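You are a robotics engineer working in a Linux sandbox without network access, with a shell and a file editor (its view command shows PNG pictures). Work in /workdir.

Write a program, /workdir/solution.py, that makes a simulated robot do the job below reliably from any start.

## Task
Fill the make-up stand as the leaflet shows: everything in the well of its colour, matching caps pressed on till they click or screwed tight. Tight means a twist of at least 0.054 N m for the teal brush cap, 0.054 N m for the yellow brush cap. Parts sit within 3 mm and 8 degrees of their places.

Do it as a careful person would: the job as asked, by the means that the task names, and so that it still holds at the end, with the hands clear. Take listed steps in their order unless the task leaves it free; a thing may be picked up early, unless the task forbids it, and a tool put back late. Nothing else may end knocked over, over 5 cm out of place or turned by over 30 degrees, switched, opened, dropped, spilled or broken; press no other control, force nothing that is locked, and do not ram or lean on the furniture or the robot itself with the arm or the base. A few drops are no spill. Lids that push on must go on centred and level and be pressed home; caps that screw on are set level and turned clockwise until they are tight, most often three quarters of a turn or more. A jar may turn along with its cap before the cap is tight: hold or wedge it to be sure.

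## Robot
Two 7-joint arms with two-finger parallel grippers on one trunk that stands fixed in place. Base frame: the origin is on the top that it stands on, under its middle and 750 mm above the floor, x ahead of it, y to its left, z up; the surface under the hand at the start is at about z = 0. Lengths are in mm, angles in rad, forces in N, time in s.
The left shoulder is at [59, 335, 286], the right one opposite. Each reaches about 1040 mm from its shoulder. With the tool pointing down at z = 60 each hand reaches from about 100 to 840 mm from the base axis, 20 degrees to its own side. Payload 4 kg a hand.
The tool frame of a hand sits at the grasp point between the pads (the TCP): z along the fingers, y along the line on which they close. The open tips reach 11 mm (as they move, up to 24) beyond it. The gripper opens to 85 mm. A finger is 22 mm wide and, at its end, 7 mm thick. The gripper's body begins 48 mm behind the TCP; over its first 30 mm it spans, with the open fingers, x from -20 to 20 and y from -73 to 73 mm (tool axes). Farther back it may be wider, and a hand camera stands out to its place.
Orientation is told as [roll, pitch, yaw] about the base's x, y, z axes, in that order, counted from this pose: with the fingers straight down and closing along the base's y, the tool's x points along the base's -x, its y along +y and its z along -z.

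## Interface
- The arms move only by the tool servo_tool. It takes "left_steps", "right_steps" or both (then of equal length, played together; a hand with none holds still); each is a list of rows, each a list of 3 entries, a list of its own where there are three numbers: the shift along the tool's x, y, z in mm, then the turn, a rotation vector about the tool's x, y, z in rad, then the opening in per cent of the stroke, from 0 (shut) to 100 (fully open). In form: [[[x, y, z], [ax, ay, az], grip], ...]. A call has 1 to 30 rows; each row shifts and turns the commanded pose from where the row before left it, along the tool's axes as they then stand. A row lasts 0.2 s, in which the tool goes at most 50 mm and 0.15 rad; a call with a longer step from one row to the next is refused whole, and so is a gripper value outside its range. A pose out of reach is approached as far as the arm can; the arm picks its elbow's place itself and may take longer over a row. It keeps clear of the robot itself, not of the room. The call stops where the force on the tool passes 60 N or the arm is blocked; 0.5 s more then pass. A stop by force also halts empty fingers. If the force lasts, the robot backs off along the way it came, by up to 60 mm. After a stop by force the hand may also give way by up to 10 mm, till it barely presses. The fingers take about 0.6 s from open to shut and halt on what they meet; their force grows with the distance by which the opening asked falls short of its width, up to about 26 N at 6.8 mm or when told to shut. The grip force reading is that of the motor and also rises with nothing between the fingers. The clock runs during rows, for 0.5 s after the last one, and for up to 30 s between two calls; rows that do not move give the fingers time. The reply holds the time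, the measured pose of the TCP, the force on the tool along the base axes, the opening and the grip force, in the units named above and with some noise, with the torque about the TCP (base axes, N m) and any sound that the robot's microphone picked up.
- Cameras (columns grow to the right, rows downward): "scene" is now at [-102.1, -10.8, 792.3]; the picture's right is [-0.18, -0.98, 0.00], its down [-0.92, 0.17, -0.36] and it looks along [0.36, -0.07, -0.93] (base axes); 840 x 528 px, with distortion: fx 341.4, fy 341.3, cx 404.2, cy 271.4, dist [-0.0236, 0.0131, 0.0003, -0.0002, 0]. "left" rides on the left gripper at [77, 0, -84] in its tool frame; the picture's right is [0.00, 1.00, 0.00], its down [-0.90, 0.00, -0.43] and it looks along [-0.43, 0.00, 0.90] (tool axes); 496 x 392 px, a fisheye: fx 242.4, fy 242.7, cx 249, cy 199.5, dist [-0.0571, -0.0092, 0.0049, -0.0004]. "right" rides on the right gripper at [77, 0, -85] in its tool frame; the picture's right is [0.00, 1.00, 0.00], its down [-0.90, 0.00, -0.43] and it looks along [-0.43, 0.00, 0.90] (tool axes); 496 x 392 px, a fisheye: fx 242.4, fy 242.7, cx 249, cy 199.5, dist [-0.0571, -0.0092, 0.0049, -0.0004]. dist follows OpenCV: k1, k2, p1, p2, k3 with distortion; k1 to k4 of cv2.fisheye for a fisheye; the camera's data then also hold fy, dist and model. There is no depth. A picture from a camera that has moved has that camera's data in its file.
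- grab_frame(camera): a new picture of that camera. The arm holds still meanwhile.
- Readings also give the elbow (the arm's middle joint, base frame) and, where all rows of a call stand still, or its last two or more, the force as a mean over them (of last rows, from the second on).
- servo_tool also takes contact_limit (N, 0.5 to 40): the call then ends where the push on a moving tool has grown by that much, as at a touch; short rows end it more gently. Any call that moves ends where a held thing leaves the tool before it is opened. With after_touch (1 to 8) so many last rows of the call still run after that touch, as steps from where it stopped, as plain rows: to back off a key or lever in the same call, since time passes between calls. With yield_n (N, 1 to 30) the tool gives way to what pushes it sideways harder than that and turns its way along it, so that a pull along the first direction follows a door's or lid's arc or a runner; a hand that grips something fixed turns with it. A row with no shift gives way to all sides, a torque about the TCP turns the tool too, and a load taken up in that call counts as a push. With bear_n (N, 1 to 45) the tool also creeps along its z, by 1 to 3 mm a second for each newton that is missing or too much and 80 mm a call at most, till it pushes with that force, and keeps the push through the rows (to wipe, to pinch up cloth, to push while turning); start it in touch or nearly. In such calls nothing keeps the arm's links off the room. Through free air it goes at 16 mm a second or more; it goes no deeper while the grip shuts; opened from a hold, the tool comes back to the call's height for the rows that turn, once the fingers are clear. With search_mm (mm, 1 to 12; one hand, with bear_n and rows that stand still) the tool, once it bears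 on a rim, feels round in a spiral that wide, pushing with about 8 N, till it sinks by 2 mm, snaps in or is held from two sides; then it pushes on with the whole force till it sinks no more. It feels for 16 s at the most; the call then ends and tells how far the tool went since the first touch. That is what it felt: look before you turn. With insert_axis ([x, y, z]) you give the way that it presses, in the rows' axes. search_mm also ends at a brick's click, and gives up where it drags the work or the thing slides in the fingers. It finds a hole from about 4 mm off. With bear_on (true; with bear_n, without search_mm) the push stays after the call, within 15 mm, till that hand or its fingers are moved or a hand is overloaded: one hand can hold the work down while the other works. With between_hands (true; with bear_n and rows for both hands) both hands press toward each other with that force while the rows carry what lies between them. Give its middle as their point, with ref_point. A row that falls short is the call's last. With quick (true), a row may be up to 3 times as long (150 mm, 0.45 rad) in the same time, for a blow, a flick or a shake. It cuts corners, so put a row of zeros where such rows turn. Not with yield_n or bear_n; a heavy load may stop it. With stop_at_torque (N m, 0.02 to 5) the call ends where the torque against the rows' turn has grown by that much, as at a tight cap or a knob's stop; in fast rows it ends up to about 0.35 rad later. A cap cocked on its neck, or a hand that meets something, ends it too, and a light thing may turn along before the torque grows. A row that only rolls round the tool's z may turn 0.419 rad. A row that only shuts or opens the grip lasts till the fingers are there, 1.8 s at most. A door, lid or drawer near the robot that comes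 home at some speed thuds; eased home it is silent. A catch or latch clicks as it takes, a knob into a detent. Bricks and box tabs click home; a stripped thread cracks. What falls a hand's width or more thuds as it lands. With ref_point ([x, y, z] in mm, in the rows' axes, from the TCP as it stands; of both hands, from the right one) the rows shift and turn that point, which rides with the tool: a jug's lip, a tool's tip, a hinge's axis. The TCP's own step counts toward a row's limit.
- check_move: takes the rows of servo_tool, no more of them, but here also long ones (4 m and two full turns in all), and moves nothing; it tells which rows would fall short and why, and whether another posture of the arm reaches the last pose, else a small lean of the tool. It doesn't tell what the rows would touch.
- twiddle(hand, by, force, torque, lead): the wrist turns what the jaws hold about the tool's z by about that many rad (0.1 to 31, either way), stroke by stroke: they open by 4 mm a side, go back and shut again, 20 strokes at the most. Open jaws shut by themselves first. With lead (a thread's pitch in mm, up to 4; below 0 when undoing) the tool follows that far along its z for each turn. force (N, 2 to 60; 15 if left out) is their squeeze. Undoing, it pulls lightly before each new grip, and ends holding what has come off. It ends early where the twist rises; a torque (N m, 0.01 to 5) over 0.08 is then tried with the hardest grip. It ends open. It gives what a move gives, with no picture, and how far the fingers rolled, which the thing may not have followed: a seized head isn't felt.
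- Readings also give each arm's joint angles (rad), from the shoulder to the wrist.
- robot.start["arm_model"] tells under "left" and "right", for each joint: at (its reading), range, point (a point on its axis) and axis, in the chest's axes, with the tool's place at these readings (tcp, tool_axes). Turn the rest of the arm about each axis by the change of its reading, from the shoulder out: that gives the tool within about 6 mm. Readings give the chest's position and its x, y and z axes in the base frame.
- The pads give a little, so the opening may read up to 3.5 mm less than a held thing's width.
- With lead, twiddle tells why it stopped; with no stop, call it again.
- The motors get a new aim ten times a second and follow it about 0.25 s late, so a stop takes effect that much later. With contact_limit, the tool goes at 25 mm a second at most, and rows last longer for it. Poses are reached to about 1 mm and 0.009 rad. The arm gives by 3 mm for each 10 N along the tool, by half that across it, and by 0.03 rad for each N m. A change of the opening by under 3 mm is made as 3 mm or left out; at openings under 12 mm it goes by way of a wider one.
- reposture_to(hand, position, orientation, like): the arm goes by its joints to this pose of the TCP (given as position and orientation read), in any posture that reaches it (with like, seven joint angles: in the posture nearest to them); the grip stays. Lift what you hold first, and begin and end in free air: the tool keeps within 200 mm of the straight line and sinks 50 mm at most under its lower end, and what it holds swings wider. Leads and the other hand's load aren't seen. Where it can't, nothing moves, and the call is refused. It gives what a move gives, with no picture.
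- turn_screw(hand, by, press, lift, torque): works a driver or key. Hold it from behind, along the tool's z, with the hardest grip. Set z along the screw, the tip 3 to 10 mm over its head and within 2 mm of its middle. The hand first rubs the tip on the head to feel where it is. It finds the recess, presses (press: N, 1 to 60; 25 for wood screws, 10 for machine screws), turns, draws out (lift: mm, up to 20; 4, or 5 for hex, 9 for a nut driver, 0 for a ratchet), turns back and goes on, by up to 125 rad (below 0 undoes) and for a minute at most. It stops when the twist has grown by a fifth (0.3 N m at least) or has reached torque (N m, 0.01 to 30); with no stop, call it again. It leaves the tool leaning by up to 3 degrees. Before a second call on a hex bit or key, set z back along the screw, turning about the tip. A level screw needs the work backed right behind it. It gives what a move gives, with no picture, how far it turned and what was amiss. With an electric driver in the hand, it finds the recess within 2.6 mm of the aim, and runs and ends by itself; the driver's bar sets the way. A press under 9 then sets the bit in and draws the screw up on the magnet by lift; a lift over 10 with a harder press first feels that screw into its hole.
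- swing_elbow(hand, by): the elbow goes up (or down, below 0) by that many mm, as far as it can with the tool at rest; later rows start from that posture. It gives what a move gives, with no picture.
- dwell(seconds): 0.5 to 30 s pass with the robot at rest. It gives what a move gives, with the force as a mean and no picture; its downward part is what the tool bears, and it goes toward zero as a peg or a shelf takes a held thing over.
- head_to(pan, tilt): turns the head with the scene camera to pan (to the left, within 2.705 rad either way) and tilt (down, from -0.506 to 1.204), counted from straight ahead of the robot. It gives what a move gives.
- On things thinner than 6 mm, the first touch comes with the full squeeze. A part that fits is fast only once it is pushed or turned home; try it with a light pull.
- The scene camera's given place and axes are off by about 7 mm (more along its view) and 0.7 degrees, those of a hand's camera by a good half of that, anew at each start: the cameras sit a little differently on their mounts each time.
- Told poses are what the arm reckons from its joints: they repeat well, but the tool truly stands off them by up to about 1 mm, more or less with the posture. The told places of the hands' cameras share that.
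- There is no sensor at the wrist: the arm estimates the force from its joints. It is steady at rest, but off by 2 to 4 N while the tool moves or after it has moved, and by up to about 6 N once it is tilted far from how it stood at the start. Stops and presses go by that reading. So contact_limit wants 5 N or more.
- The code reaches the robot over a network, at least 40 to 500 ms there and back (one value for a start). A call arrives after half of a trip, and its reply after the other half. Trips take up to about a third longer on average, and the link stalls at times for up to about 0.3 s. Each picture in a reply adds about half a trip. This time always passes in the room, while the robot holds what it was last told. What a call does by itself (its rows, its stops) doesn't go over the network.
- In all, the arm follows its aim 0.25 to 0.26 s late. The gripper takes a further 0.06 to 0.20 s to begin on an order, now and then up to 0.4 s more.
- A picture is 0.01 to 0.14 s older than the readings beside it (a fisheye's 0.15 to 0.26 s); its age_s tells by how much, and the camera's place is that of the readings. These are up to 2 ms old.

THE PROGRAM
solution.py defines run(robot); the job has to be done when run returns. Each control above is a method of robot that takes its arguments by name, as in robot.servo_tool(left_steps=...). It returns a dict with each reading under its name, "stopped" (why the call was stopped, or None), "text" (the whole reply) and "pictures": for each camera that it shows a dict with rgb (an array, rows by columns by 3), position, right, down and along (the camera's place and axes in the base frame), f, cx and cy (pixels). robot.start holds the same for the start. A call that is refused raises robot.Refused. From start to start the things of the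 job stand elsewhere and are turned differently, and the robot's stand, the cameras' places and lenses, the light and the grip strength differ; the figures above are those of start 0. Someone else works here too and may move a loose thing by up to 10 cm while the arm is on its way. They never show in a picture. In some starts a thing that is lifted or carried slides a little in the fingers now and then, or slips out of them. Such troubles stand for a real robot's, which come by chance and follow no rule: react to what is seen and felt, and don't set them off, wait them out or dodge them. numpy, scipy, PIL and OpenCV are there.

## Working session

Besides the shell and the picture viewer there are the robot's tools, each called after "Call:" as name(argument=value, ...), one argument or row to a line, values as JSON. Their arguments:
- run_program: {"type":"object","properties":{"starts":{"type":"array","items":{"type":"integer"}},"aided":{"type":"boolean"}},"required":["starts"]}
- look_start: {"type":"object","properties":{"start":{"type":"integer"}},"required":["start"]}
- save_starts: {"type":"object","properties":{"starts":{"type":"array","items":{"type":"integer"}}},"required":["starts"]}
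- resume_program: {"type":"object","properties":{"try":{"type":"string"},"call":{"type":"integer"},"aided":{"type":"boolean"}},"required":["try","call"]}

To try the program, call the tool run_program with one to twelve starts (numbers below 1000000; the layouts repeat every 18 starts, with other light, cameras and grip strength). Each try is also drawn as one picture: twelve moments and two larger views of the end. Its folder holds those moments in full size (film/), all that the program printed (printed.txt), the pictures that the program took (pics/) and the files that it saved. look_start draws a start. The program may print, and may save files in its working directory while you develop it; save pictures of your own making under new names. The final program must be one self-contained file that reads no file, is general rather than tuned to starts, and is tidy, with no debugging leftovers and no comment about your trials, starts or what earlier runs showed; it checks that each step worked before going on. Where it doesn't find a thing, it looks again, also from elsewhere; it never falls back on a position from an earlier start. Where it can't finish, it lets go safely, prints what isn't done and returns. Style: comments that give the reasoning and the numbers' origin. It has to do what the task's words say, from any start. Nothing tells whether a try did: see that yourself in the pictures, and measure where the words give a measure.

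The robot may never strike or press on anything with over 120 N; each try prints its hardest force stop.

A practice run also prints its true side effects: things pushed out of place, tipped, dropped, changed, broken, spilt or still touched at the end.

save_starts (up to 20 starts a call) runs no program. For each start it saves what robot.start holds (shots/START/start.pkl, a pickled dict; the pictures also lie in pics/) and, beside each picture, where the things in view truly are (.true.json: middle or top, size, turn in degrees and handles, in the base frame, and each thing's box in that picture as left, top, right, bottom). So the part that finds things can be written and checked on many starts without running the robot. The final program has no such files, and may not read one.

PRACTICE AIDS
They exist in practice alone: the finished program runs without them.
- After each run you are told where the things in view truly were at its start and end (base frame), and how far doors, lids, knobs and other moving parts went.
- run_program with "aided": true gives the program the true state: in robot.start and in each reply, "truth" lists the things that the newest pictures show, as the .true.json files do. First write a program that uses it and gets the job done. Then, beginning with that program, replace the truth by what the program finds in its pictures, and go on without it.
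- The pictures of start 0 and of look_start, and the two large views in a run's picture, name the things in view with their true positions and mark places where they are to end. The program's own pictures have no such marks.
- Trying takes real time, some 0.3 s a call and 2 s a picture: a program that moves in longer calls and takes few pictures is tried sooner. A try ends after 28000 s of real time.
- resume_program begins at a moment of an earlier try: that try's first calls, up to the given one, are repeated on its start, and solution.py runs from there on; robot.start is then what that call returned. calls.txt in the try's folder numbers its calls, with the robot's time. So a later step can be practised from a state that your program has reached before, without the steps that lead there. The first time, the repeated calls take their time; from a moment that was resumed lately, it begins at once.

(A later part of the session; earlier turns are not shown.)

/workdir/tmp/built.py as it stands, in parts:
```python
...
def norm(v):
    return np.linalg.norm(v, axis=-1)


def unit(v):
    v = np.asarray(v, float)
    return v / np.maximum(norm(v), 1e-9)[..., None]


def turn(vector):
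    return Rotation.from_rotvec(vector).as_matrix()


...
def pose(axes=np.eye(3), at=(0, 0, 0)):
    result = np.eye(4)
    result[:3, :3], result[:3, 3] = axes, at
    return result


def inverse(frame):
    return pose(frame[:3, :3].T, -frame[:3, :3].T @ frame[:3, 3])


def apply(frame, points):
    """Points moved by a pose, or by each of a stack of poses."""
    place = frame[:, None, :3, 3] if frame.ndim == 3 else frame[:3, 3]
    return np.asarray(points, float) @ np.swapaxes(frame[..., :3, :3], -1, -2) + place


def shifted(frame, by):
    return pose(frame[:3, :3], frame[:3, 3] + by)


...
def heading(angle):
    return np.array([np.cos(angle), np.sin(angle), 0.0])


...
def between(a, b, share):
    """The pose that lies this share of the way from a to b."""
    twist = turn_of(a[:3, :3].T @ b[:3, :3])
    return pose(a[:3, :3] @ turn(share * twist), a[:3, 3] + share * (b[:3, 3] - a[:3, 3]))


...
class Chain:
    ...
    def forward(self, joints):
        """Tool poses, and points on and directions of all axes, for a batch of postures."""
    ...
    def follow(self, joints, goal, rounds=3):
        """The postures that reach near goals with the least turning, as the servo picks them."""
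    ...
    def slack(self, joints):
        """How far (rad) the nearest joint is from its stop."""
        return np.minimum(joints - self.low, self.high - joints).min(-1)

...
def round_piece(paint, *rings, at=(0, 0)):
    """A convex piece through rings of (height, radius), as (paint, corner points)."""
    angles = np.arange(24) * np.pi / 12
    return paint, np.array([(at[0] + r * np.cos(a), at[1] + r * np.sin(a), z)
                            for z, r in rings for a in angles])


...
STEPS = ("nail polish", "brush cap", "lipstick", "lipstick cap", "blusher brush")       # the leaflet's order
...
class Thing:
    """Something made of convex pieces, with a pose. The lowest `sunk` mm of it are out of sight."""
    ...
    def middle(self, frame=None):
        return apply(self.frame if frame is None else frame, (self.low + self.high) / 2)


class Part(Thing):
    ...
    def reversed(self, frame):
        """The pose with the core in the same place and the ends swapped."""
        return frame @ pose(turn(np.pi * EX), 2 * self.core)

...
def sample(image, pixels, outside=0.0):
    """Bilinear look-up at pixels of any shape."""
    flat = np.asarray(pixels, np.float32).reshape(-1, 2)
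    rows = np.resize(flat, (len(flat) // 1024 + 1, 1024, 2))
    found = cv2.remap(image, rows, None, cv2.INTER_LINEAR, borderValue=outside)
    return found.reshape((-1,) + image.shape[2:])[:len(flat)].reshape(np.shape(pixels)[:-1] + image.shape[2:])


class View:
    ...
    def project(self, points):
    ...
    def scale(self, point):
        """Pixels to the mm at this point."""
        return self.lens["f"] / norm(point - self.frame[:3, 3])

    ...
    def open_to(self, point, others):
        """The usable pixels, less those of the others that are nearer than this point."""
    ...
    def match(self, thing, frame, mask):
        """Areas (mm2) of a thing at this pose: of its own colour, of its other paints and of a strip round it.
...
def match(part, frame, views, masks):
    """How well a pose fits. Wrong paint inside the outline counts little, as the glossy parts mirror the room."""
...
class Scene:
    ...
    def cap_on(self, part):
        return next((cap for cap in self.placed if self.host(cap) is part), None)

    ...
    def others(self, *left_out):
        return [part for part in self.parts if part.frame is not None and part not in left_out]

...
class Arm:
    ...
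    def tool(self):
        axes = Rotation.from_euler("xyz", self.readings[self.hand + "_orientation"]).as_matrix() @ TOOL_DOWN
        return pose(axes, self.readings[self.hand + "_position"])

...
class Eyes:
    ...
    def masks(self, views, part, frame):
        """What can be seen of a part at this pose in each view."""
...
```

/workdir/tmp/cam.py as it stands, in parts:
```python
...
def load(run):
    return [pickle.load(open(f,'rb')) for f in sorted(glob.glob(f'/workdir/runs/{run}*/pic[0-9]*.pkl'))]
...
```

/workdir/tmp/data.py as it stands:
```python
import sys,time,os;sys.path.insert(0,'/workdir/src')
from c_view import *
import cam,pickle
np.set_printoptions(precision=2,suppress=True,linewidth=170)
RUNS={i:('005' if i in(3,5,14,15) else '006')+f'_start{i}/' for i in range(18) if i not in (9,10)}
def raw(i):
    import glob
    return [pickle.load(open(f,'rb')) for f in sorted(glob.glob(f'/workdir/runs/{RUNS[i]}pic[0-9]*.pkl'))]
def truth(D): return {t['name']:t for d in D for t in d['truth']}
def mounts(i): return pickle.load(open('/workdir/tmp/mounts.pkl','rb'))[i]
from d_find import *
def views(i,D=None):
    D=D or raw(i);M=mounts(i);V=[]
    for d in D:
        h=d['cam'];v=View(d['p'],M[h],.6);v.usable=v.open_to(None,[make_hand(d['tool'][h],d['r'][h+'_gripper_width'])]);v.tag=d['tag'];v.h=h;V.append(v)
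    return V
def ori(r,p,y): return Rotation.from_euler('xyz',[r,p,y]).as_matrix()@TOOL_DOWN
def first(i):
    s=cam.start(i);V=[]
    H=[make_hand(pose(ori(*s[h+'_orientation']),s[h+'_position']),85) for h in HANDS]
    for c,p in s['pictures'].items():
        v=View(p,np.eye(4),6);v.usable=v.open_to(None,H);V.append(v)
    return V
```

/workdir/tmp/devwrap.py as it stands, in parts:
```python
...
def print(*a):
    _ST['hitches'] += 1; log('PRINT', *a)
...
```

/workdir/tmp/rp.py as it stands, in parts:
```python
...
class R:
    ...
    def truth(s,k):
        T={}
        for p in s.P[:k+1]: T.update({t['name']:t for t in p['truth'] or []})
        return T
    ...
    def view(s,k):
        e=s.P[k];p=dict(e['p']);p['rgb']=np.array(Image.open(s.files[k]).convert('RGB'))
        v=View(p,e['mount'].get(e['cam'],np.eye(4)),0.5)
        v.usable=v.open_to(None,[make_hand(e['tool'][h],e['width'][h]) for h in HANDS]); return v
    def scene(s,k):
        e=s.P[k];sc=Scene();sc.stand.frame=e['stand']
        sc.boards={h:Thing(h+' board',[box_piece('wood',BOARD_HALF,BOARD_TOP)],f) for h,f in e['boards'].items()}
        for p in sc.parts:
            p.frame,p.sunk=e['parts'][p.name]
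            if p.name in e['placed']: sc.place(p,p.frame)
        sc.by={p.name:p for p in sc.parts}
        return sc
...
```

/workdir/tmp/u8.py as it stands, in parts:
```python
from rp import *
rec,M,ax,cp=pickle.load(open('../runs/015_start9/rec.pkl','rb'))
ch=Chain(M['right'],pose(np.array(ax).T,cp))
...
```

Call:
run_program(
  starts=[9,8,1],
  aided=true,
)

```text
start 9: the program ran to its end; ended at 230 s after 99 calls; force stops 0; side effects: none; picture: runs/016_start9/film.png
truly, at the start (base frame, mm): make-up stand middle [267.0, 1.0, 15.0], turned -74.0 degrees; pink lipstick middle [378.0, 162.0, 44.0], turned 96.0 degrees; red lipstick middle [271.0, 198.0, 44.0], turned -61.0 degrees; purple lipstick middle [386.0, 258.0, 44.0], turned 104.0 degrees; orange lipstick middle [315.0, 162.0, 44.0], turned 134.0 degrees; teal nail polish middle [379.0, 315.0, 33.0], turned 47.0 degrees; yellow nail polish middle [203.0, 238.0, 33.0], turned 121.0 degrees; blue blusher brush middle [385.0, 210.0, 65.0], turned 90.0 degrees; pink lipstick cap middle [343.0, -163.0, 30.0], turned -155.0 degrees; red lipstick cap middle [303.0, -258.0, 30.0], turned -42.0 degrees; purple lipstick cap middle [261.0, -346.0, 30.0], turned -170.0 degrees; orange lipstick cap middle [172.0, -199.0, 10.0], turned -87.0 degrees; teal brush cap middle [172.0, -269.0, 10.0], turned 179.0 degrees; yellow brush cap middle [392.0, -243.0, 18.0], turned -127.0 degrees; make-up stand leaflet middle [547.0, -64.0, 133.0], turned -96.0 degrees; make-up stand parts board middle [310.0, 240.0, 16.0], turned -90.0 degrees
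truly, at the end (base frame, mm): make-up stand middle [267.0, 1.0, 15.0], turned -74.0 degrees; pink lipstick middle [378.0, 162.0, 44.0], turned 96.0 degrees; red lipstick middle [271.0, 198.0, 44.0], turned -61.0 degrees; purple lipstick middle [386.0, 258.0, 44.0], turned 104.0 degrees; orange lipstick middle [315.0, 162.0, 44.0], turned 134.0 degrees; teal nail polish middle [379.0, 315.0, 33.0], turned 47.0 degrees; yellow nail polish middle [203.0, 238.0, 33.0], turned 121.0 degrees; blue blusher brush middle [385.0, 210.0, 65.0], turned 90.0 degrees; pink lipstick cap middle [343.0, -163.0, 30.0], turned -155.0 degrees; red lipstick cap middle [303.0, -258.0, 30.0], turned -42.0 degrees; purple lipstick cap middle [261.0, -346.0, 30.0], turned -170.0 degrees; orange lipstick cap middle [172.0, -199.0, 10.0], turned -87.0 degrees; teal brush cap middle [172.0, -269.0, 10.0], turned 179.0 degrees; yellow brush cap middle [392.0, -243.0, 18.0], turned -127.0 degrees; make-up stand fittings board middle [310.0, -260.0, 17.0], turned -90.0 degrees; cream trolley middle [488.0, 525.0, 382.0], turned -90.0 degrees
truly, parts that move: trolley castor turns from 0 (shut) to 360 (open) degrees: 0 at the start, 0 to 0 on the way, 0 at the end

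start 8: the program ran to its end; ended at 232 s after 109 calls; force stops 0; side effects: none; picture: runs/016_start8/film.png
truly, at the start (base frame, mm): make-up stand middle [281.0, 87.0, 15.0], turned -179.0 degrees; pink lipstick middle [287.0, 217.0, 44.0], turned 14.0 degrees; red lipstick middle [335.0, 255.0, 44.0], turned 89.0 degrees; purple lipstick middle [280.0, 281.0, 44.0], turned 63.0 degrees; orange lipstick middle [204.0, 217.0, 44.0], turned -41.0 degrees; teal nail polish middle [206.0, 336.0, 33.0], turned -135.0 degrees; yellow nail polish middle [391.0, 321.0, 33.0], turned 28.0 degrees; blue blusher brush middle [385.0, 260.0, 65.0], turned 90.0 degrees; pink lipstick cap middle [293.0, -277.0, 30.0], turned 135.0 degrees; red lipstick cap middle [395.0, -260.0, 30.0], turned 76.0 degrees; purple lipstick cap middle [205.0, -291.0, 30.0], turned -159.0 degrees; orange lipstick cap middle [219.0, -166.0, 30.0], turned 53.0 degrees; teal brush cap middle [357.0, -114.0, 18.0], turned 75.0 degrees; yellow brush cap middle [192.0, -217.0, 16.0], turned -98.0 degrees; cream trolley middle [488.0, 575.0, 382.0], turned -90.0 degrees; make-up stand leaflet middle [547.0, 58.0, 133.0], turned -95.0 degrees
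truly, at the end (base frame, mm): make-up stand middle [281.0, 87.0, 15.0], turned -179.0 degrees; pink lipstick middle [287.0, 217.0, 44.0], turned 14.0 degrees; red lipstick middle [335.0, 255.0, 44.0], turned 89.0 degrees; purple lipstick middle [280.0, 281.0, 44.0], turned 63.0 degrees; orange lipstick middle [204.0, 217.0, 44.0], turned -41.0 degrees; teal nail polish middle [206.0, 336.0, 33.0], turned -135.0 degrees; yellow nail polish middle [391.0, 321.0, 33.0], turned 28.0 degrees; blue blusher brush middle [385.0, 260.0, 65.0], turned 90.0 degrees; pink lipstick cap middle [293.0, -277.0, 30.0], turned 135.0 degrees; red lipstick cap middle [395.0, -260.0, 30.0], turned 76.0 degrees; purple lipstick cap middle [205.0, -291.0, 30.0], turned -159.0 degrees; orange lipstick cap middle [219.0, -166.0, 30.0], turned 53.0 degrees; teal brush cap middle [357.0, -114.0, 18.0], turned 75.0 degrees; yellow brush cap middle [192.0, -217.0, 16.0], turned -98.0 degrees; make-up stand parts board middle [310.0, 290.0, 16.0], turned -90.0 degrees; make-up stand fittings board middle [310.0, -210.0, 17.0], turned -90.0 degrees
truly, parts that move: trolley castor turns from 0 (shut) to 360 (open) degrees: 0 at the start, 0 to 0 on the way, 0 at the end

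start 1: the program ran to its end; ended at 232 s after 105 calls; force stops 0; side effects: none; picture: runs/016_start1/film.png
truly, at the start (base frame, mm): make-up stand middle [269.0, -58.0, 15.0], turned 104.0 degrees; pink lipstick middle [235.0, 128.0, 44.0], turned 90.0 degrees; red lipstick middle [275.0, 132.0, 44.0], turned 97.0 degrees; purple lipstick middle [228.0, 183.0, 44.0], turned -169.0 degrees; orange lipstick middle [342.0, 187.0, 44.0], turned -174.0 degrees; teal nail polish middle [417.0, 205.0, 33.0], turned -57.0 degrees; yellow nail polish middle [363.0, 114.0, 33.0], turned -160.0 degrees; blue blusher brush middle [385.0, 160.0, 65.0], turned 90.0 degrees; pink lipstick cap middle [437.0, -383.0, 10.0], turned 75.0 degrees; red lipstick cap middle [177.0, -334.0, 10.0], turned -98.0 degrees; purple lipstick cap middle [275.0, -366.0, 30.0], turned -5.0 degrees; orange lipstick cap middle [302.0, -307.0, 30.0], turned -111.0 degrees; teal brush cap middle [186.0, -306.0, 10.0], turned 48.0 degrees; yellow brush cap middle [328.0, -254.0, 18.0], turned 141.0 degrees; make-up stand leaflet middle [561.0, -37.0, 133.0], turned -93.0 degrees; dark brown hand towel middle [488.0, -601.0, 13.0], its own corners [[571.0, -734.0, 3.0], [286.0, -634.0, 4.0], [335.0, -684.0, 4.0], [549.0, -759.0, 9.0]], 27% lying open
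truly, at the end (base frame, mm): make-up stand middle [269.0, -58.0, 15.0], turned 104.0 degrees; pink lipstick middle [235.0, 128.0, 44.0], turned 90.0 degrees; red lipstick middle [275.0, 132.0, 44.0], turned 97.0 degrees; purple lipstick middle [228.0, 183.0, 44.0], turned -169.0 degrees; orange lipstick middle [342.0, 187.0, 44.0], turned -174.0 degrees; teal nail polish middle [417.0, 205.0, 33.0], turned -57.0 degrees; yellow nail polish middle [363.0, 114.0, 33.0], turned -160.0 degrees; blue blusher brush middle [385.0, 160.0, 65.0], turned 90.0 degrees; pink lipstick cap middle [437.0, -383.0, 10.0], turned 75.0 degrees; red lipstick cap middle [177.0, -334.0, 10.0], turned -98.0 degrees; purple lipstick cap middle [275.0, -366.0, 30.0], turned -5.0 degrees; orange lipstick cap middle [302.0, -307.0, 30.0], turned -111.0 degrees; teal brush cap middle [186.0, -306.0, 10.0], turned 48.0 degrees; yellow brush cap middle [328.0, -254.0, 18.0], turned 141.0 degrees; cream trolley middle [488.0, 475.0, 382.0], turned -90.0 degrees; make-up stand fittings board middle [311.0, -330.0, 17.0], turned -99.0 degrees
truly, parts that move: trolley castor turns from 0 (shut) to 360 (open) degrees: 0 at the start, 0 to 0 on the way, 0 at the end
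```

```bash
cd /workdir/tmp && cat > u9.py <<'EOF'
from rp import *
D=[]
for n in ('015_start9','016_start9','016_start8','016_start1'):
    rec,M,ax,cp=pickle.load(open(f'../runs/{n}/rec.pkl','rb'))
    ch=Chain(M['right'],pose(np.array(ax).T,cp))
    el=lambda q:ch.forward(np.array(q))[1][0,3]
    for e in rec:
        if e[0]=='refused': print(e)
        if e[0]=='servo':
            q=e[1];a=ch.forward(q)[0][0];Q=[q];G=[]
            for s,t,g in e[3]:
                b=a@pose(turn(t),s)
                for f in (.5,1): q=ch.follow(q,between(a,b,f))[0]
                a=b;Q.append(q);G.append(a)
            D.append(dict(ch=ch,Q=np.array(Q),G=G,q=np.array(e[4]),dev=norm(el(q)-el(e[4])),dt=e[6]-.2*len(e[3]),rows=e[3],text=e[7]))
pickle.dump(D,open('null.pkl','wb'))
print(len(D),np.percentile([d['dev'] for d in D],[50,75,90,95,99]))
for d in D:
    if d['dev']>14: print(len(d['rows']),d['Q'][0],'pred',d['Q'][-1],'got',d['q'],round(d['dev']),round(d['dt'],1))
print()
for j in (0,2,4,5,6):
    print(j,[(round(abs(d['Q'][0,j]),2),round(abs(d['Q'][-1,j]),2)) for d in sorted((d for d in D if d['dev']<5),key=lambda d:-abs(d['Q'][:,j]).max())[:8]].__repr__().replace('np.float64',''))
EOF
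python3 u9.py
```

```text
293 [  2.47  16.74  56.37  99.63 171.29]
7 [-2.35 -0.17 -2.55  1.82 -0.1   1.18  1.25] pred [-2.17 -0.2  -2.33  1.82 -0.15  1.19 -0.21] got [-1.78 -0.64 -1.44  1.81 -0.64  1.45  0.36] 188 1.2
7 [-1.88 -0.95 -1.14  1.81 -0.85  1.76 -0.85] pred [-2.07 -1.24 -0.85  1.82 -0.98  2.12 -2.09] got [-2.01 -1.16 -0.93  1.82 -0.96  2.01 -2.17] 39 1.4
7 [-2.01 -1.16 -0.93  1.82 -0.96  2.01 -2.17] pred [-1.84 -0.86 -1.22  1.81 -0.8   1.66 -0.94] got [-1.79 -0.44 -1.67  1.81 -0.46  1.31 -1.38] 177 1.2
6 [-0.59  0.36 -1.28  1.55  0.35  1.49  2.44] pred [-0.39  0.23 -0.9   1.55  0.18  1.44  1.14] got [ 0.15  0.15 -0.21  1.57  0.03  1.43  1.31] 50 1.3
8 [ 0.46  0.1   0.17  1.69 -0.02  1.36  0.82] pred [ 0.59  0.1   0.32  1.69 -0.03  1.36 -1.34] got [ 1.49  0.31  1.55  1.72 -0.31  1.43 -0.96] 116 1.6
6 [ 1.49  0.31  1.55  1.72 -0.31  1.43 -0.96] pred [ 1.26  0.14  1.11  1.71 -0.13  1.37  0.42] got [ 0.75  0.1   0.5   1.7  -0.05  1.36  0.31] 36 1.5
5 [ 1.27  0.46  1.59  1.64 -0.45  1.52  0.91] pred [ 1.19  0.29  1.3   1.64 -0.28  1.44  1.64] got [ 0.92  0.19  0.88  1.63 -0.15  1.4   1.47] 53 1.1
6 [ 0.92  0.19  0.88  1.63 -0.15  1.4   1.47] pred [ 0.78  0.17  0.69  1.63 -0.11  1.39  2.68] got [ 0.19  0.15 -0.02  1.61  0.    1.38  2.54] 41 1.1
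6 [ 0.19  0.15 -0.02  1.61  0.    1.38  2.54] pred [ 0.33  0.15  0.14  1.62 -0.02  1.38  0.93] got [ 1.05  0.21  1.05  1.64 -0.19  1.4   1.14] 63 1.6
6 [ 1.37  0.5   1.56  2.   -0.53  1.79  1.71] pred [ 1.18  0.25  1.11  2.   -0.45  1.61  2.89] got [ 0.9   0.18  0.73  1.99 -0.41  1.56  2.77] 40 1.2
5 [ 1.39  0.56  1.49  1.8  -0.43  1.67 -0.38] pred [ 1.13  0.79  1.42  1.45 -0.59  1.95 -0.68] got [ 1.11  0.74  1.32  1.45 -0.55  1.9  -0.75] 25 1.0
4 [ 0.84  0.22  1.08  1.8  -0.12  1.76  0.51] pred [ 0.73  0.19  0.92  1.8  -0.1   1.76  1.21] got [ 0.4   0.15  0.52  1.79 -0.07  1.75  1.12] 29 1.1
5 [ 0.19  0.09  0.03  1.87 -0.03  1.73  1.53] pred [ 0.12  0.1  -0.05  1.86 -0.03  1.73  2.75] got [-0.53  0.15 -0.79  1.85  0.02  1.73  2.63] 36 1.4
7 [ 0.56 -0.13 -0.14  2.19  0.73  1.19  2.17] pred [ 0.41 -0.13 -0.27  2.19  0.72  1.17  0.32] got [-0.65 -0.31 -1.03  2.17  0.47  0.95  0.69] 121 1.6
8 [-1.64 -0.44 -2.13  1.66  0.09  1.41  2.01] pred [-1.45 -0.81 -1.5   1.66 -0.32  1.49  0.42] got [-1.45 -0.86 -1.43  1.66 -0.37  1.52  0.48] 23 1.3
8 [-2.03 -0.35 -2.7   1.57  0.27  1.5   2.93] pred [-1.45 -0.17 -2.77  1.92  0.41  1.54  1.56] got [-0.86 -0.31 -2.    1.91  0.28  1.47  1.79] 78 1.0
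9 [-1.03 -0.3  -2.03  1.89  0.34  1.41  1.89] pred [-0.96  0.36 -1.74  1.87  0.58  1.21  2.95] got [-0.88  0.47 -1.8   1.86  0.7   1.31  2.81] 53 0.9
8 [-2.11  0.64 -2.62  2.18  0.03  1.02  1.45] pred [-2.9   0.51 -2.87  2.19 -0.4   1.17  0.04] got [-2.81  0.51 -2.83  2.19 -0.37  1.15 -0.01] 17 1.2
5 [-2.81  0.51 -2.83  2.19 -0.37  1.15 -0.01] pred [-2.51  0.55 -2.72  2.18 -0.23  1.07  0.6 ] got [-2.43  0.57 -2.69  2.18 -0.18  1.06  0.53] 20 0.9
8 [-0.02  0.39 -0.64  1.61  0.24  1.22  2.48] pred [ 0.31  0.32 -0.17  1.62  0.06  1.2   0.43] got [ 1.16  0.45  1.07  1.65 -0.41  1.29  0.91] 144 1.0
7 [ 1.2   0.39  1.1   1.72 -0.36  1.25  0.91] pred [ 0.93  0.29  0.68  1.72 -0.2   1.2   2.45] got [ 0.31  0.26 -0.13  1.7   0.03  1.18  2.21] 73 0.8
10 [-0.85  0.25 -1.35  1.73  0.46  1.29  1.43] pred [-1.46  0.69 -2.6   2.23  0.64  1.28  1.83] got [-1.4   0.7  -2.6   2.23  0.66  1.3   1.76] 17 0.8
8 [-1.4   0.7  -2.6   2.23  0.66  1.3   1.76] pred [-0.59  0.28 -1.42  1.98  0.38  1.63  2.2 ] got [-0.6   0.32 -1.46  1.98  0.4   1.65  2.15] 18 0.7
4 [-0.6   0.32 -1.46  1.98  0.4   1.65  2.15] pred [-0.49  0.18 -1.2   1.98  0.33  1.59  1.55] got [-0.37  0.14 -1.06  1.98  0.3   1.57  1.6 ] 16 0.7
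4 [-0.37  0.14 -1.06  1.98  0.3   1.57  1.6 ] pred [-0.3   0.12 -0.97  1.98  0.29  1.56  1.03] got [-0.03  0.08 -0.65  1.99  0.27  1.55  1.09] 18 0.7
4 [-0.03  0.08 -0.65  1.99  0.27  1.55  1.09] pred [-0.07  0.08 -0.7   1.98  0.27  1.55  1.82] got [-0.38  0.14 -1.07  1.98  0.31  1.57  1.74] 26 0.7
6 [-0.68 -0.72 -0.62  2.29 -0.61  1.13  1.82] pred [-1.13 -0.96 -0.54  2.29 -0.78  1.49  0.84] got [-0.88 -0.82 -0.61  2.29 -0.7   1.28  0.61] 98 1.2
6 [-0.88 -0.82 -0.61  2.29 -0.7   1.28  0.61] pred [-0.9  -0.86 -0.67  2.16 -0.73  1.38  0.49] got [-0.84 -0.83 -0.69  2.15 -0.71  1.33  0.43] 22 0.6
6 [ 0.32  0.06  0.15  1.94 -0.36  1.35 -0.48] pred [ 0.28  0.06  0.1   1.94 -0.36  1.35  0.86] got [-0.44  0.09 -0.68  1.92 -0.3   1.33  0.78] 23 1.0
7 [-0.44  0.09 -0.68  1.92 -0.3   1.33  0.78] pred [-0.34  0.08 -0.56  1.92 -0.32  1.33 -0.85] got [ 0.24  0.06  0.05  1.94 -0.36  1.35 -0.8 ] 17 1.1
8 [ 0.14  0.17  0.18  1.77 -0.51  1.4  -1.01] pred [-0.06  0.17 -0.06  1.76 -0.48  1.37  1.37] got [-0.95  0.51 -1.42  1.74  0.02  1.24  0.81] 171 1.3
6 [-0.96  0.69 -1.63  1.74  0.24  1.26  1.33] pred [-0.91  0.4  -1.23  1.74 -0.13  1.25  0.4 ] got [-0.74  0.28 -0.93  1.74 -0.27  1.28  0.56] 52 0.7
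4 [-0.74  0.28 -0.93  1.74 -0.27  1.28  0.56] pred [-0.63  0.24 -0.77  1.74 -0.33  1.3  -0.13] got [-0.38  0.19 -0.44  1.75 -0.41  1.33 -0.03] 30 0.7
12 [-0.27  0.29 -0.46  1.65 -0.38  1.29 -0.15] pred [-0.35 -0.38 -0.99  2.1  -0.15  1.2  -1.93] got [-0.47 -0.46 -1.01  2.1  -0.23  1.24 -1.79] 44 0.6
4 [ 0.09 -0.12 -0.21  2.14 -0.51  1.29  0.9 ] pred [ 0.13 -0.12 -0.17  2.14 -0.5   1.28  1.49] got [ 0.44 -0.12  0.1   2.15 -0.48  1.26  1.45] 15 0.7
6 [ 0.44 -0.12  0.1   2.15 -0.48  1.26  1.45] pred [ 0.34 -0.12  0.01  2.15 -0.49  1.27  0.22] got [-0.35 -0.13 -0.59  2.13 -0.54  1.33  0.33] 37 0.9
5 [-0.18  0.84 -2.01  2.08  1.24  1.88 -1.22] pred [-0.29  0.69 -1.92  2.07  1.19  1.67 -2.2 ] got [-0.59  0.27 -1.74  2.07  0.95  1.15 -1.88] 188 0.7
6 [-0.36  0.59 -1.87  2.07  1.15  1.53 -0.53] pred [-0.51  0.37 -1.77  2.07  1.03  1.26 -1.6 ] got [-0.9   0.08 -1.85  2.07  0.78  0.95 -1.3 ] 127 0.6
5 [ 0.15 -0.52  0.68  2.41 -0.53  1.   -0.43] pred [-0.18 -0.41  0.54  2.41 -0.64  1.14 -1.2 ] got [-0.45 -0.36  0.38  2.4  -0.7   1.23 -1.08] 47 0.7
8 [ 0.01 -0.23 -0.45  2.2  -0.33  0.46 -0.62] pred [ 0.24 -0.22  0.59  2.09 -0.37  1.1   0.93] got [ 0.8  -0.37  0.93  2.1  -0.14  1.03  0.64] 87 0.8
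3 [ 0.46  0.6   1.27  1.75 -0.62  1.86 -0.01] pred [ 0.48  0.64  1.34  1.75 -0.64  1.89 -0.17] got [ 0.45  0.58  1.23  1.75 -0.61  1.84 -0.24] 27 0.6
7 [ 0.45  0.58  1.23  1.75 -0.61  1.84 -0.24] pred [ 0.2   0.42  0.77  1.74 -0.5   1.69  1.2 ] got [-0.39  0.36 -0.05  1.72 -0.34  1.57  0.92] 96 0.8
7 [-0.37  0.36 -0.04  1.72 -0.34  1.57  0.84] pred [-0.63  0.39 -0.4   1.71 -0.25  1.53  2.54] got [-1.1   0.68 -1.24  1.69  0.09  1.48  2.06] 150 1.0
6 [-0.87  0.37 -0.68  1.74 -0.19  1.55  2.47] pred [-0.67  0.32 -0.39  1.74 -0.26  1.57  1.22] got [-0.16  0.29  0.29  1.76 -0.38  1.64  1.43] 65 0.8
4 [ 0.05 -0.15  0.09  2.37 -1.08  0.66  1.27] pred [-0.01 -0.15  0.05  2.37 -1.08  0.67  0.64] got [-0.31 -0.14 -0.21  2.36 -1.12  0.72  0.68] 18 0.7
7 [-0.31 -0.14 -0.21  2.36 -1.12  0.72  0.68] pred [-0.17 -0.14 -0.09  2.37 -1.11  0.7   2.65] got [ 1.   -0.27  0.86  2.39 -0.78  0.44  2.3 ] 101 1.3
4 [ 1.7   0.41  2.24  2.39 -1.22  1.25  2.9 ] pred [ 1.63  0.46  2.23  2.39 -1.23  1.32  2.31] got [ 1.6   0.49  2.23  2.39 -1.23  1.36  2.32] 15 0.7
15 [ 1.49  0.5   1.97  2.33 -1.36  1.28  2.27] pred [ 1.31  0.49  1.27  1.73 -0.17  1.86  2.71] got [ 1.27  0.45  1.19  1.73 -0.16  1.85  2.65] 19 0.6
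4 [ 1.71  0.29  1.83  2.05 -0.73  1.11  1.28] pred [ 1.6   0.45  1.89  2.05 -0.86  1.28  0.74] got [ 1.54  0.56  1.94  2.05 -0.93  1.4   0.83] 47 0.6
7 [ 1.62  0.72  2.09  2.19 -1.15  1.66 -0.09] pred [ 1.81  0.47  2.    2.2  -1.06  1.33  1.49] got [ 2.35  0.14  2.19  2.2  -0.84  0.93  1.22] 147 0.9
7 [ 2.4   0.43  2.91  2.27 -0.61  1.35  2.24] pred [ 2.37  0.24  2.91  2.28 -0.6   1.2   2.35] got [ 2.14  0.27  2.74  2.28 -0.64  1.26  2.42] 27 0.6
8 [ 2.17  0.27  2.76  2.28 -0.63  1.25  2.7 ] pred [ 1.63  0.42  2.44  2.29 -0.73  1.45  0.49] got [ 1.29  0.6   2.35  2.29 -0.77  1.68  0.7 ] 98 1.4
7 [ 1.22  0.56  2.2   2.19 -0.83  1.66  0.63] pred [ 1.67  0.29  2.33  2.19 -0.71  1.35  2.11] got [ 1.76  0.26  2.39  2.19 -0.69  1.31  2.07] 15 1.1
7 [ 2.8  -0.26  2.05  1.85  0.17  1.75  1.29] pred [ 2.68 -0.7   1.43  1.86  0.32  1.88  2.56] got [ 2.7  -0.77  1.37  1.85  0.34  1.91  2.47] 32 0.9
6 [ 2.77 -0.6   1.32  2.02  0.92  1.4   2.25] pred [ 2.62 -0.29  1.5   2.02  0.68  1.11  1.28] got [ 2.56 -0.14  1.59  2.03  0.52  1.    1.46] 62 0.7
8 [ 2.56 -0.14  1.59  2.03  0.52  1.    1.46] pred [ 1.51 -0.98  0.63  2.19  0.39  1.49  1.19] got [ 1.59 -1.02  0.6   2.18  0.42  1.53  1.1 ] 32 1.0
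6 [ 0.59 -0.2   0.16  2.15 -0.17  1.35 -1.45] pred [ 0.83 -0.21  0.35  2.16 -0.14  1.34 -0.06] got [ 1.61 -0.39  0.85  2.17  0.05  1.32 -0.44] 114 1.3
10 [ 2.51 -1.04  0.76  2.17  0.47  1.62  0.63] pred [ 2.84 -1.23  0.54  2.22  0.82  1.67  1.22] got [ 2.74 -1.16  0.61  2.22  0.79  1.56  1.33] 47 1.0
5 [ 2.87 -1.18  0.69  2.25  0.9   1.52  1.59] pred [ 2.84 -1.16  0.63  2.17  0.84  1.59  1.64] got [ 2.77 -1.11  0.68  2.17  0.82  1.51  1.71] 34 0.9
7 [ 2.77 -1.11  0.68  2.17  0.82  1.51  1.71] pred [ 2.28 -0.73  0.89  2.18  0.47  1.07  0.41] got [ 1.94 -0.5   0.89  2.18  0.13  0.96  0.85] 122 1.2
7 [ 1.72 -0.8   1.2   2.01  0.54  1.4   2.49] pred [ 1.45 -0.19  1.59  2.01 -0.02  1.2   1.32] got [ 1.42 -0.15  1.59  2.02 -0.05  1.19  1.36] 16 1.1
5 [ 1.53 -0.55  0.47  2.44  0.78  0.64  2.21] pred [ 1.21 -0.48  0.33  2.44  0.49  0.5   1.54] got [ 1.11 -0.46  0.29  2.44  0.38  0.48  1.66] 19 1.0
6 [ 0.92  0.61  1.16  1.44 -0.56  1.93  0.72] pred [ 0.7   0.48  0.71  1.43 -0.41  1.82  2.09] got [ 0.15  0.43 -0.15  1.41 -0.18  1.72  1.77] 103 1.3
6 [ 0.23  0.35 -0.31  1.61 -0.01  1.77  2.56] pred [ 0.42  0.33 -0.05  1.62 -0.05  1.77  1.35] got [ 0.84  0.35  0.52  1.63 -0.14  1.79  1.55] 60 1.2
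7 [ 0.45  0.33 -0.03  1.62 -0.05  1.77  1.36] pred [ 0.73  0.33  0.37  1.63 -0.11  1.78 -0.53] got [ 0.94  0.37  0.66  1.64 -0.16  1.8  -0.41] 34 1.6
7 [ 0.85  0.43  0.67  1.58 -0.15  1.8  -0.33] pred [ 0.55  0.38  0.22  1.57 -0.07  1.78  1.38] got [-0.04  0.46 -0.66  1.55  0.12  1.78  1.04] 104 1.4
8 [-0.04  0.46 -0.66  1.55  0.12  1.78  1.04] pred [-0.32  0.76 -1.36  1.54  0.35  1.88  2.77] got [-0.33  0.82 -1.45  1.54  0.39  1.91  2.68] 27 1.5
7 [-0.45  0.68 -1.4   1.72  0.3   1.79  2.68] pred [-1.16  0.54 -1.86  1.88  0.31  1.28  2.72] got [-1.12  0.59 -1.89  1.88  0.36  1.31  2.64] 24 0.9
9 [-1.68  1.07 -2.68  2.29  0.44  1.35  2.69] pred [-0.15  0.52 -1.17  1.52  0.36  1.83  2.66] got [-0.18  0.59 -1.29  1.52  0.41  1.86  2.57] 28 1.1
6 [-0.5   0.49 -1.19  1.82 -0.14  1.41  1.88] pred [-0.27  0.33 -0.79  1.83 -0.29  1.46  0.73] got [ 0.1   0.25 -0.29  1.84 -0.39  1.52  0.89] 54 1.1
4 [ 0.1   0.25 -0.29  1.84 -0.39  1.52  0.89] pred [ 0.17  0.25 -0.2   1.84 -0.41  1.54  0.26] got [ 0.45  0.23  0.14  1.85 -0.45  1.57  0.33] 27 1.1
4 [ 0.21 -0.26  0.07  2.23 -0.04  0.86 -0.73] pred [ 0.02 -0.26 -0.07  2.23 -0.1   0.86 -1.41] got [-0.37 -0.27 -0.35  2.22 -0.24  0.89 -1.23] 45 1.1
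7 [-0.51 -0.29 -0.45  2.22 -0.29  0.9  -1.15] pred [-1.08 -0.42 -0.75  2.21 -0.54  1.04 -2.64] got [-1.28 -0.52 -0.81  2.21 -0.65  1.14 -2.49] 57 1.4
7 [-1.28 -0.48 -0.85  2.23 -0.65  1.07 -2.44] pred [-0.74 -0.29 -0.61  2.24 -0.37  0.89 -1.16] got [-0.25 -0.24 -0.28  2.24 -0.18  0.83 -1.42] 61 1.1
5 [-0.25 -0.24 -0.28  2.24 -0.18  0.83 -1.42] pred [ 0.01 -0.23 -0.08  2.25 -0.09  0.82 -0.39] got [ 0.63 -0.27  0.38  2.26  0.13  0.82 -0.67] 64 1.1
6 [ 0.63 -0.27  0.38  2.26  0.13  0.82 -0.67] pred [ 0.29 -0.24  0.13  2.26  0.    0.81 -1.88] got [-0.38 -0.24 -0.36  2.24 -0.23  0.84 -1.59] 67 1.1
3 [-1.97 -0.79 -0.81  2.08 -0.7   1.79 -1.93] pred [-2.07 -0.87 -0.77  2.08 -0.72  1.88 -2.17] got [-2.02 -0.83 -0.79  2.08 -0.71  1.84 -2.22] 22 0.9
6 [-2.02 -0.83 -0.79  2.08 -0.71  1.84 -2.22] pred [-1.65 -0.56 -0.87  2.08 -0.61  1.53 -1.37] got [-1.46 -0.44 -0.85  2.08 -0.54  1.42 -1.53] 63 1.0
7 [-2.24  0.29 -2.41  2.37 -0.55  0.62 -2.47] pred [-1.68  0.49 -2.16  2.37  0.07  0.5  -1.19] got [-1.56  0.56 -2.14  2.36  0.29  0.52 -1.43] 40 1.2

0 [((1.81), (2.91)), ((2.91), (1.8)), ((2.38), (2.8)), ((2.7), (2.77)), ((2.74), (2.63)), ((2.63), (2.72)), ((2.4), (2.57)), ((2.06), (2.51))]
2 [((2.11), (2.91)), ((2.46), (2.83)), ((2.74), (2.77)), ((2.75), (2.75)), ((2.74), (2.71)), ((2.71), (1.89)), ((2.7), (2.59)), ((1.7), (2.7))]
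4 [((1.23), (1.36)), ((0.93), (1.15)), ((0.97), (1.08)), ((1.08), (1.08)), ((0.38), (0.98)), ((0.98), (0.54)), ((0.94), (0.97)), ((0.95), (0.91))]
5 [((1.94), (1.92)), ((1.91), (1.93)), ((1.81), (1.93)), ((1.92), (1.81)), ((1.91), (1.4)), ((1.84), (1.91)), ((1.91), (1.67)), ((1.9), (1.85))]
6 [((2.03), (2.99)), ((2.99), (1.32)), ((2.87), (2.97)), ((2.97), (2.19)), ((2.31), (2.87)), ((2.58), (2.81)), ((2.81), (2.21)), ((2.79), (2.03))]
```

```bash
cd /workdir/tmp && cat > u10.py <<'EOF'
from rp import *
D=pickle.load(open('null.pkl','rb'))
X=np.array([(abs(np.diff(d['Q'],axis=0)).max(),d['dev'],abs(d['Q'][-1]-d['Q'][0]).max(),norm(d['rows'][0][0])<1e-4,d['ch'].slack(d['Q']).min()) for d in D])
for roll in (0,1):
  for a,b in zip([0,.05,.1,.15,.2,.25,.3,.35],[.05,.1,.15,.2,.25,.3,.35,1]):
    m=(X[:,0]>=a)&(X[:,0]<b)&(X[:,3]==roll)
    if m.any(): print('roll' if roll else 'move',a,m.sum(),'dev',np.percentile(X[m,1],[10,50,90,100]).round(0),'per rad',np.percentile(X[m,1]/X[m,2],[10,50,90,100]).round(0))
for d in D:
    if norm(d['rows'][0][0])<1e-4 and abs(np.diff(d['Q'],axis=0)).max()<.27 and len(d['rows'])>2: print(len(d['rows']),round(d['rows'][0][1][2],2),d['Q'][-1]-d['Q'][0],d['q']-d['Q'][0],round(d['dev']))
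EOF
python3 u10.py | head -50
```

```text
move 0 61 dev [ 0.  1.  3. 34.] per rad [  3.  10.  27. 428.]
move 0.05 16 dev [ 1.  1.  5. 47.] per rad [ 1.  3. 23. 79.]
move 0.1 33 dev [ 1.  2.  4. 25.] per rad [ 1.  4.  7. 73.]
move 0.15 18 dev [ 1.  2. 12. 53.] per rad [ 1.  2. 14. 50.]
move 0.2 8 dev [ 1.  3. 54. 78.] per rad [ 1.  3. 34. 57.]
move 0.25 7 dev [ 1.  2. 11. 18.] per rad [ 1.  2.  9. 15.]
move 0.3 1 dev [87. 87. 87. 87.] per rad [56. 56. 56. 56.]
move 0.35 8 dev [ 6. 12. 29. 32.] per rad [ 5. 10. 22. 31.]
roll 0 6 dev [0. 1. 1. 1.] per rad [ 12.  68. 202. 240.]
roll 0.05 4 dev [1. 1. 2. 3.] per rad [10. 14. 19. 20.]
roll 0.1 4 dev [ 1.  2. 19. 27.] per rad [  5.   9. 117. 162.]
roll 0.15 18 dev [ 1.  2.  4. 22.] per rad [ 1.  5. 15. 92.]
roll 0.2 25 dev [ 1.  3. 53. 98.] per rad [  2.   7.  66. 100.]
roll 0.25 27 dev [  3.  15.  76. 127.] per rad [  3.  20.  75. 118.]
roll 0.3 42 dev [  1.  35. 141. 188.] per rad [  1.  33.  81. 191.]
roll 0.35 15 dev [  1.  36. 151. 188.] per rad [  1.  35.  69. 129.]
20 0.0 [ 0.  0.  0.  0.  0. -0. -0.] [0. 0. 0. 0. 0. 0. 0.] 0
5 -0.32 [-0.08 -0.17 -0.29 -0.    0.17 -0.09  0.74] [-0.35 -0.27 -0.71 -0.01  0.31 -0.13  0.57] 53
7 -0.38 [ 0.81 -0.06  0.17  0.    0.28  0.24  1.28] [ 0.81 -0.06  0.17  0.    0.29  0.24  1.27] 1
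4 -0.33 [ 0.28 -0.01  0.07  0.    0.12  0.05  0.43] [ 0.28 -0.01  0.06  0.01  0.12  0.05  0.43] 2
4 0.36 [-0.31  0.01 -0.07 -0.   -0.13 -0.06 -0.47] [-0.3   0.01 -0.07 -0.   -0.13 -0.06 -0.47] 0
5 -0.36 [ 0.46 -0.02  0.11  0.    0.19  0.1   0.7 ] [ 0.45 -0.01  0.1   0.    0.18  0.1   0.7 ] 2
3 -0.01 [-0.   -0.   -0.   -0.    0.   -0.    0.01] [ 0.  0. -0. -0.  0. -0.  0.] 1
4 -0.22 [-0.04 -0.07 -0.14 -0.    0.06 -0.05  0.36] [-0.05 -0.07 -0.14 -0.    0.05 -0.04  0.36] 1
4 0.33 [-0.25 -0.13 -0.01 -0.   -0.16  0.03 -0.35] [-0.26 -0.13 -0.02  0.   -0.17  0.03 -0.34] 5
3 0.26 [ 0.02 -0.    0.02  0.   -0.    0.   -0.35] [ 0.18 -0.    0.2   0.01 -0.01  0.   -0.33] 5
3 0.27 [-0.02 -0.09  0.07  0.   -0.11 -0.05 -0.23] [-0.02 -0.1   0.07  0.   -0.11 -0.06 -0.23] 3
3 -0.29 [ 0.04  0.1  -0.06 -0.    0.15  0.02  0.22] [ 0.05  0.1  -0.06  0.    0.15  0.02  0.21] 3
3 -0.28 [ 0.02  0.09 -0.07 -0.    0.14  0.04  0.22] [ 0.    0.09 -0.08 -0.    0.14  0.05  0.22] 1
3 0.01 [ 0.   -0.    0.   -0.   -0.   -0.   -0.01] [-0. -0.  0. -0. -0.  0. -0.] 1
5 0.29 [-0.13 -0.22  0.13 -0.   -0.23 -0.16 -0.6 ] [-0.13 -0.21  0.12  0.   -0.23 -0.16 -0.6 ] 2
4 0.37 [-0.22 -0.14 -0.04  0.   -0.18 -0.07 -0.52] [-0.31 -0.17 -0.11  0.01 -0.21 -0.08 -0.49] 11
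4 0.31 [-0.18 -0.13  0.08 -0.   -0.17 -0.1  -0.36] [-0.18 -0.13  0.08 -0.   -0.17 -0.1  -0.36] 1
8 0.34 [-0.79 -0.13 -0.24  0.01 -0.43  0.16 -1.41] [-0.71 -0.13 -0.21  0.   -0.4   0.13 -1.46] 17
5 -0.28 [ 0.3   0.04  0.11 -0.    0.14 -0.08  0.6 ] [ 0.39  0.05  0.14 -0.    0.19 -0.09  0.54] 20
4 -0.23 [ 0.18  0.04  0.05 -0.    0.11 -0.03  0.3 ] [ 0.18  0.04  0.05 -0.01  0.11 -0.02  0.3 ] 1
3 -0.07 [ 0.03  0.01  0.01 -0.    0.01  0.02  0.07] [0.04 0.01 0.01 0.   0.01 0.02 0.07] 1
5 -0.29 [ 0.31  0.06  0.03 -0.    0.07  0.2   0.64] [ 0.31  0.06  0.04 -0.01  0.07  0.21  0.65] 2
3 0.19 [-0.02 -0.06  0.05 -0.   -0.05 -0.05 -0.2 ] [-0.03 -0.06  0.06  0.   -0.06 -0.05 -0.2 ] 2
7 0.41 [-0.09 -0.59  0.55 -0.   -0.3  -0.3  -1.29] [-0.07 -0.61  0.59  0.   -0.31 -0.3  -1.27] 7
3 0.14 [ 0.02 -0.    0.03  0.   -0.01 -0.   -0.17] [ 0.02  0.    0.03  0.   -0.01  0.   -0.18] 1
6 0.35 [-0.45 -0.23  0.08  0.   -0.17  0.36 -0.98] [-0.2  -0.1   0.01  0.   -0.1   0.15 -1.21] 98
4 -0.38 [-0.    0.17 -0.21 -0.    0.22  0.02  0.51] [-0.01  0.17 -0.21  0.    0.21  0.02  0.52] 1
6 0.33 [ 0.05 -0.29  0.39  0.   -0.36 -0.01 -0.93] [ 0.22 -0.4   0.69  0.   -0.51  0.03 -0.77] 52
3 0.2 [-0.05 -0.05  0.01 -0.   -0.05 -0.06 -0.21] [-0.06 -0.06  0.    0.   -0.05 -0.07 -0.21] 3
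3 -0.11 [ 0.04  0.02  0.01 -0.    0.02  0.02  0.12] [0.04 0.02 0.02 0.   0.02 0.02 0.12] 1
5 0.33 [-0.33  0.11 -0.15 -0.   -0.12  0.13 -0.78] [-0.6   0.16 -0.3  -0.01 -0.17  0.23 -0.65] 47
3 0.16 [ 0.02  0.04  0.06  0.   -0.02  0.03 -0.16] [-0.02 -0.02 -0.04 -0.    0.01 -0.02 -0.23] 27
3 0.06 [ 0.01 -0.    0.01  0.   -0.    0.   -0.07] [ 0.01  0.    0.02 -0.   -0.    0.   -0.08] 1
3 -0.04 [ 0.   -0.    0.    0.    0.   -0.    0.05] [ 0.   -0.    0.   -0.    0.01 -0.    0.04] 1
```

```bash
cd /workdir/tmp && cat > u11.py <<'EOF'
from rp import *
rng=np.random.default_rng(0);out=[]
for n in sys.argv[1:]:
    r=R(n)
    for k,e in enumerate(r.P):
        if e['t']>2520 or e['who'][-1]=='look_round' or (n.endswith('10') and 1430<e['t']<1990): continue
        v=r.view(k);sc=r.scene(k);T=r.truth(k);ey=Eyes(None,sc,[]);tool=e['tool'][e['cam']]
        if e['held'] is not None: v.usable=v.open_to(None,[Thing('x',sc.by[e['part']].pieces,tool@e['held'])]);sc.by[e['part']].frame=None
        for p in sc.others():
            if norm((p.middle()-tool[:3,3])[:2])<200 and p.name in T and norm(p.middle()-T[p.name]['centre'])<4 and sc.cap_on(p) is None:
                for ab in (0,1):
                    f=shifted(p.frame,ab*45*heading(rng.uniform(0,6.3)))
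                    A=v.match(p,f,ey.masks([v],p,f)[0]);out.append((n,k,p.name,ab,A))
pickle.dump(out,open('pres.pkl','wb'))
EOF
cat > u12.py <<'EOF'
from rp import *
O=pickle.load(open('pres.pkl','rb'))
for kind in STEPS:
    for ab in (0,1):
        A=np.array([o[4] for o in O if o[2].split(' ',1)[1]==kind and o[3]==ab]);ar=A[:,0,1]+A[:,1,1];m=ar>150
        own=A[:,0,0]/np.maximum(A[:,0,1],1);wh=(A[:,0,0]+A[:,1,0])/np.maximum(ar,1);pc=[0,1,5,50] if not ab else [50,90,97,100]
        print(kind,'absent' if ab else 'there',m.sum(),'own',np.percentile(own[A[:,0,1]>90],pc),'whole',np.percentile(wh[m],pc))
print([(o[0][-2:],o[1],o[2]) for o in O if not o[3] and o[4][:2,1].sum()>150 and o[4][:2,0].sum()/o[4][:2,1].sum()<.25])
EOF
time python3 u11.py 014_start10 014_start8; python3 u12.py
```

```text
nail polish there 67 own [0.13 0.31 0.66 0.84] whole [0.33 0.36 0.59 0.76]
nail polish absent 64 own [0.   0.08 0.15 0.46] whole [0.05 0.1  0.16 0.42]
brush cap there 157 own [0.27 0.45 0.7  0.89] whole [0.45 0.53 0.71 0.88]
brush cap absent 155 own [0.   0.05 0.17 0.39] whole [0.   0.05 0.17 0.39]
lipstick there 344 own [0.46 0.49 0.59 0.77] whole [0.22 0.39 0.46 0.71]
lipstick absent 320 own [0.   0.03 0.15 0.53] whole [0.   0.08 0.19 0.66]
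lipstick cap there 235 own [0.06 0.39 0.56 0.87] whole [0.06 0.39 0.59 0.86]
lipstick cap absent 228 own [0.   0.12 0.32 0.96] whole [0.   0.12 0.32 0.96]
blusher brush there 57 own [0.08 0.11 0.21 0.67] whole [0.21 0.31 0.41 0.51]
blusher brush absent 57 own [0. 0. 0. 0.] whole [0.   0.01 0.03 0.06]
[('10', 242, 'pink lipstick cap'), ('10', 246, 'red lipstick'), ('t8', 22, 'blue blusher brush')]
real	0m44.567s
user	0m44.189s
sys	0m0.330s
```

```bash
cd /workdir/tmp && cat > u13.py <<'EOF'
from rp import *
import data
def feat(v,p,f,mask):
    eye=apply(inverse(f),v.frame[:3,3]);res=-eye[2]/norm(eye)*v.scale(f[:3,3])
    if res<.25: return None
    val=v.rgb.max(2)
    def ring(r,z): return apply(f,round_piece('',(z,r))[1])
    def get(P):
        px=v.project(P);m=(sample(mask,px)>0);return sample(val,px)[m]
    inner=np.vstack([ring(r,0) for r in (1.5,3,4.5,6)]);inner=inner[inner[:,2]>f[2,3]-2]
    rim=ring(8.8,0);rim=rim[rim[:,2]>f[2,3]-2]
    side=np.vstack([ring(10,z) for z in (6,14,22,30,38)]);side=side[unit(apply(inverse(f),side)[:,:2])@unit(eye[:2])>.5]
    a,b,c=get(inner),get(rim),get(side)
    if len(a)<30 or len(b)<5 or len(c)<5: return None
    return res,np.percentile(a,25)/np.median(c),np.percentile(a,25)/np.median(b),np.percentile(a,15)/np.percentile(a,85),np.percentile(a,25)
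rows=[]
for i in (0,1,2,3,4,5,6,7,11,12,13,14,17):
    V=data.views(i);F=pickle.load(open(f'found{i}.pkl','rb'))['parts']
    for n,f in F.items():
        if 'lipstick cap' in n and abs(f[2,2])<.9:
            p=Part(*n.split(' ',1))
            for v in V:
                for e,g in (('mouth',f),('top',p.reversed(f))):
                    x=feat(v,p,g,v.usable)
                    if x: rows.append((e,i,n[:4],np.array(x)))
r=R('014_start10')
for k,e in enumerate(r.P):
    f=e['parts']['red lipstick cap'][0]
    if f is not None and abs(f[2,2])<.5 and e['cam']=='right' and norm(np.array(e['p']['position'])-f[:3,3])<260:
        sc=r.scene(k);p=sc.by['red lipstick cap'];v=r.view(k);m=Eyes(None,sc,[]).masks([v],p,f)[0]
        for en,g in (('mouth',f),('top',p.reversed(f))):
            x=feat(v,p,g,m)
            if x: rows.append((en,100+k,'red',np.array(x)))
for x in sorted(rows,key=lambda x:(x[0],x[3][0])): print(*x)
EOF
python3 u13.py | column -c 200
```

```text
bash: column: command not found
Exception ignored on flushing sys.stdout:
BrokenPipeError: [Errno 32] Broken pipe
```

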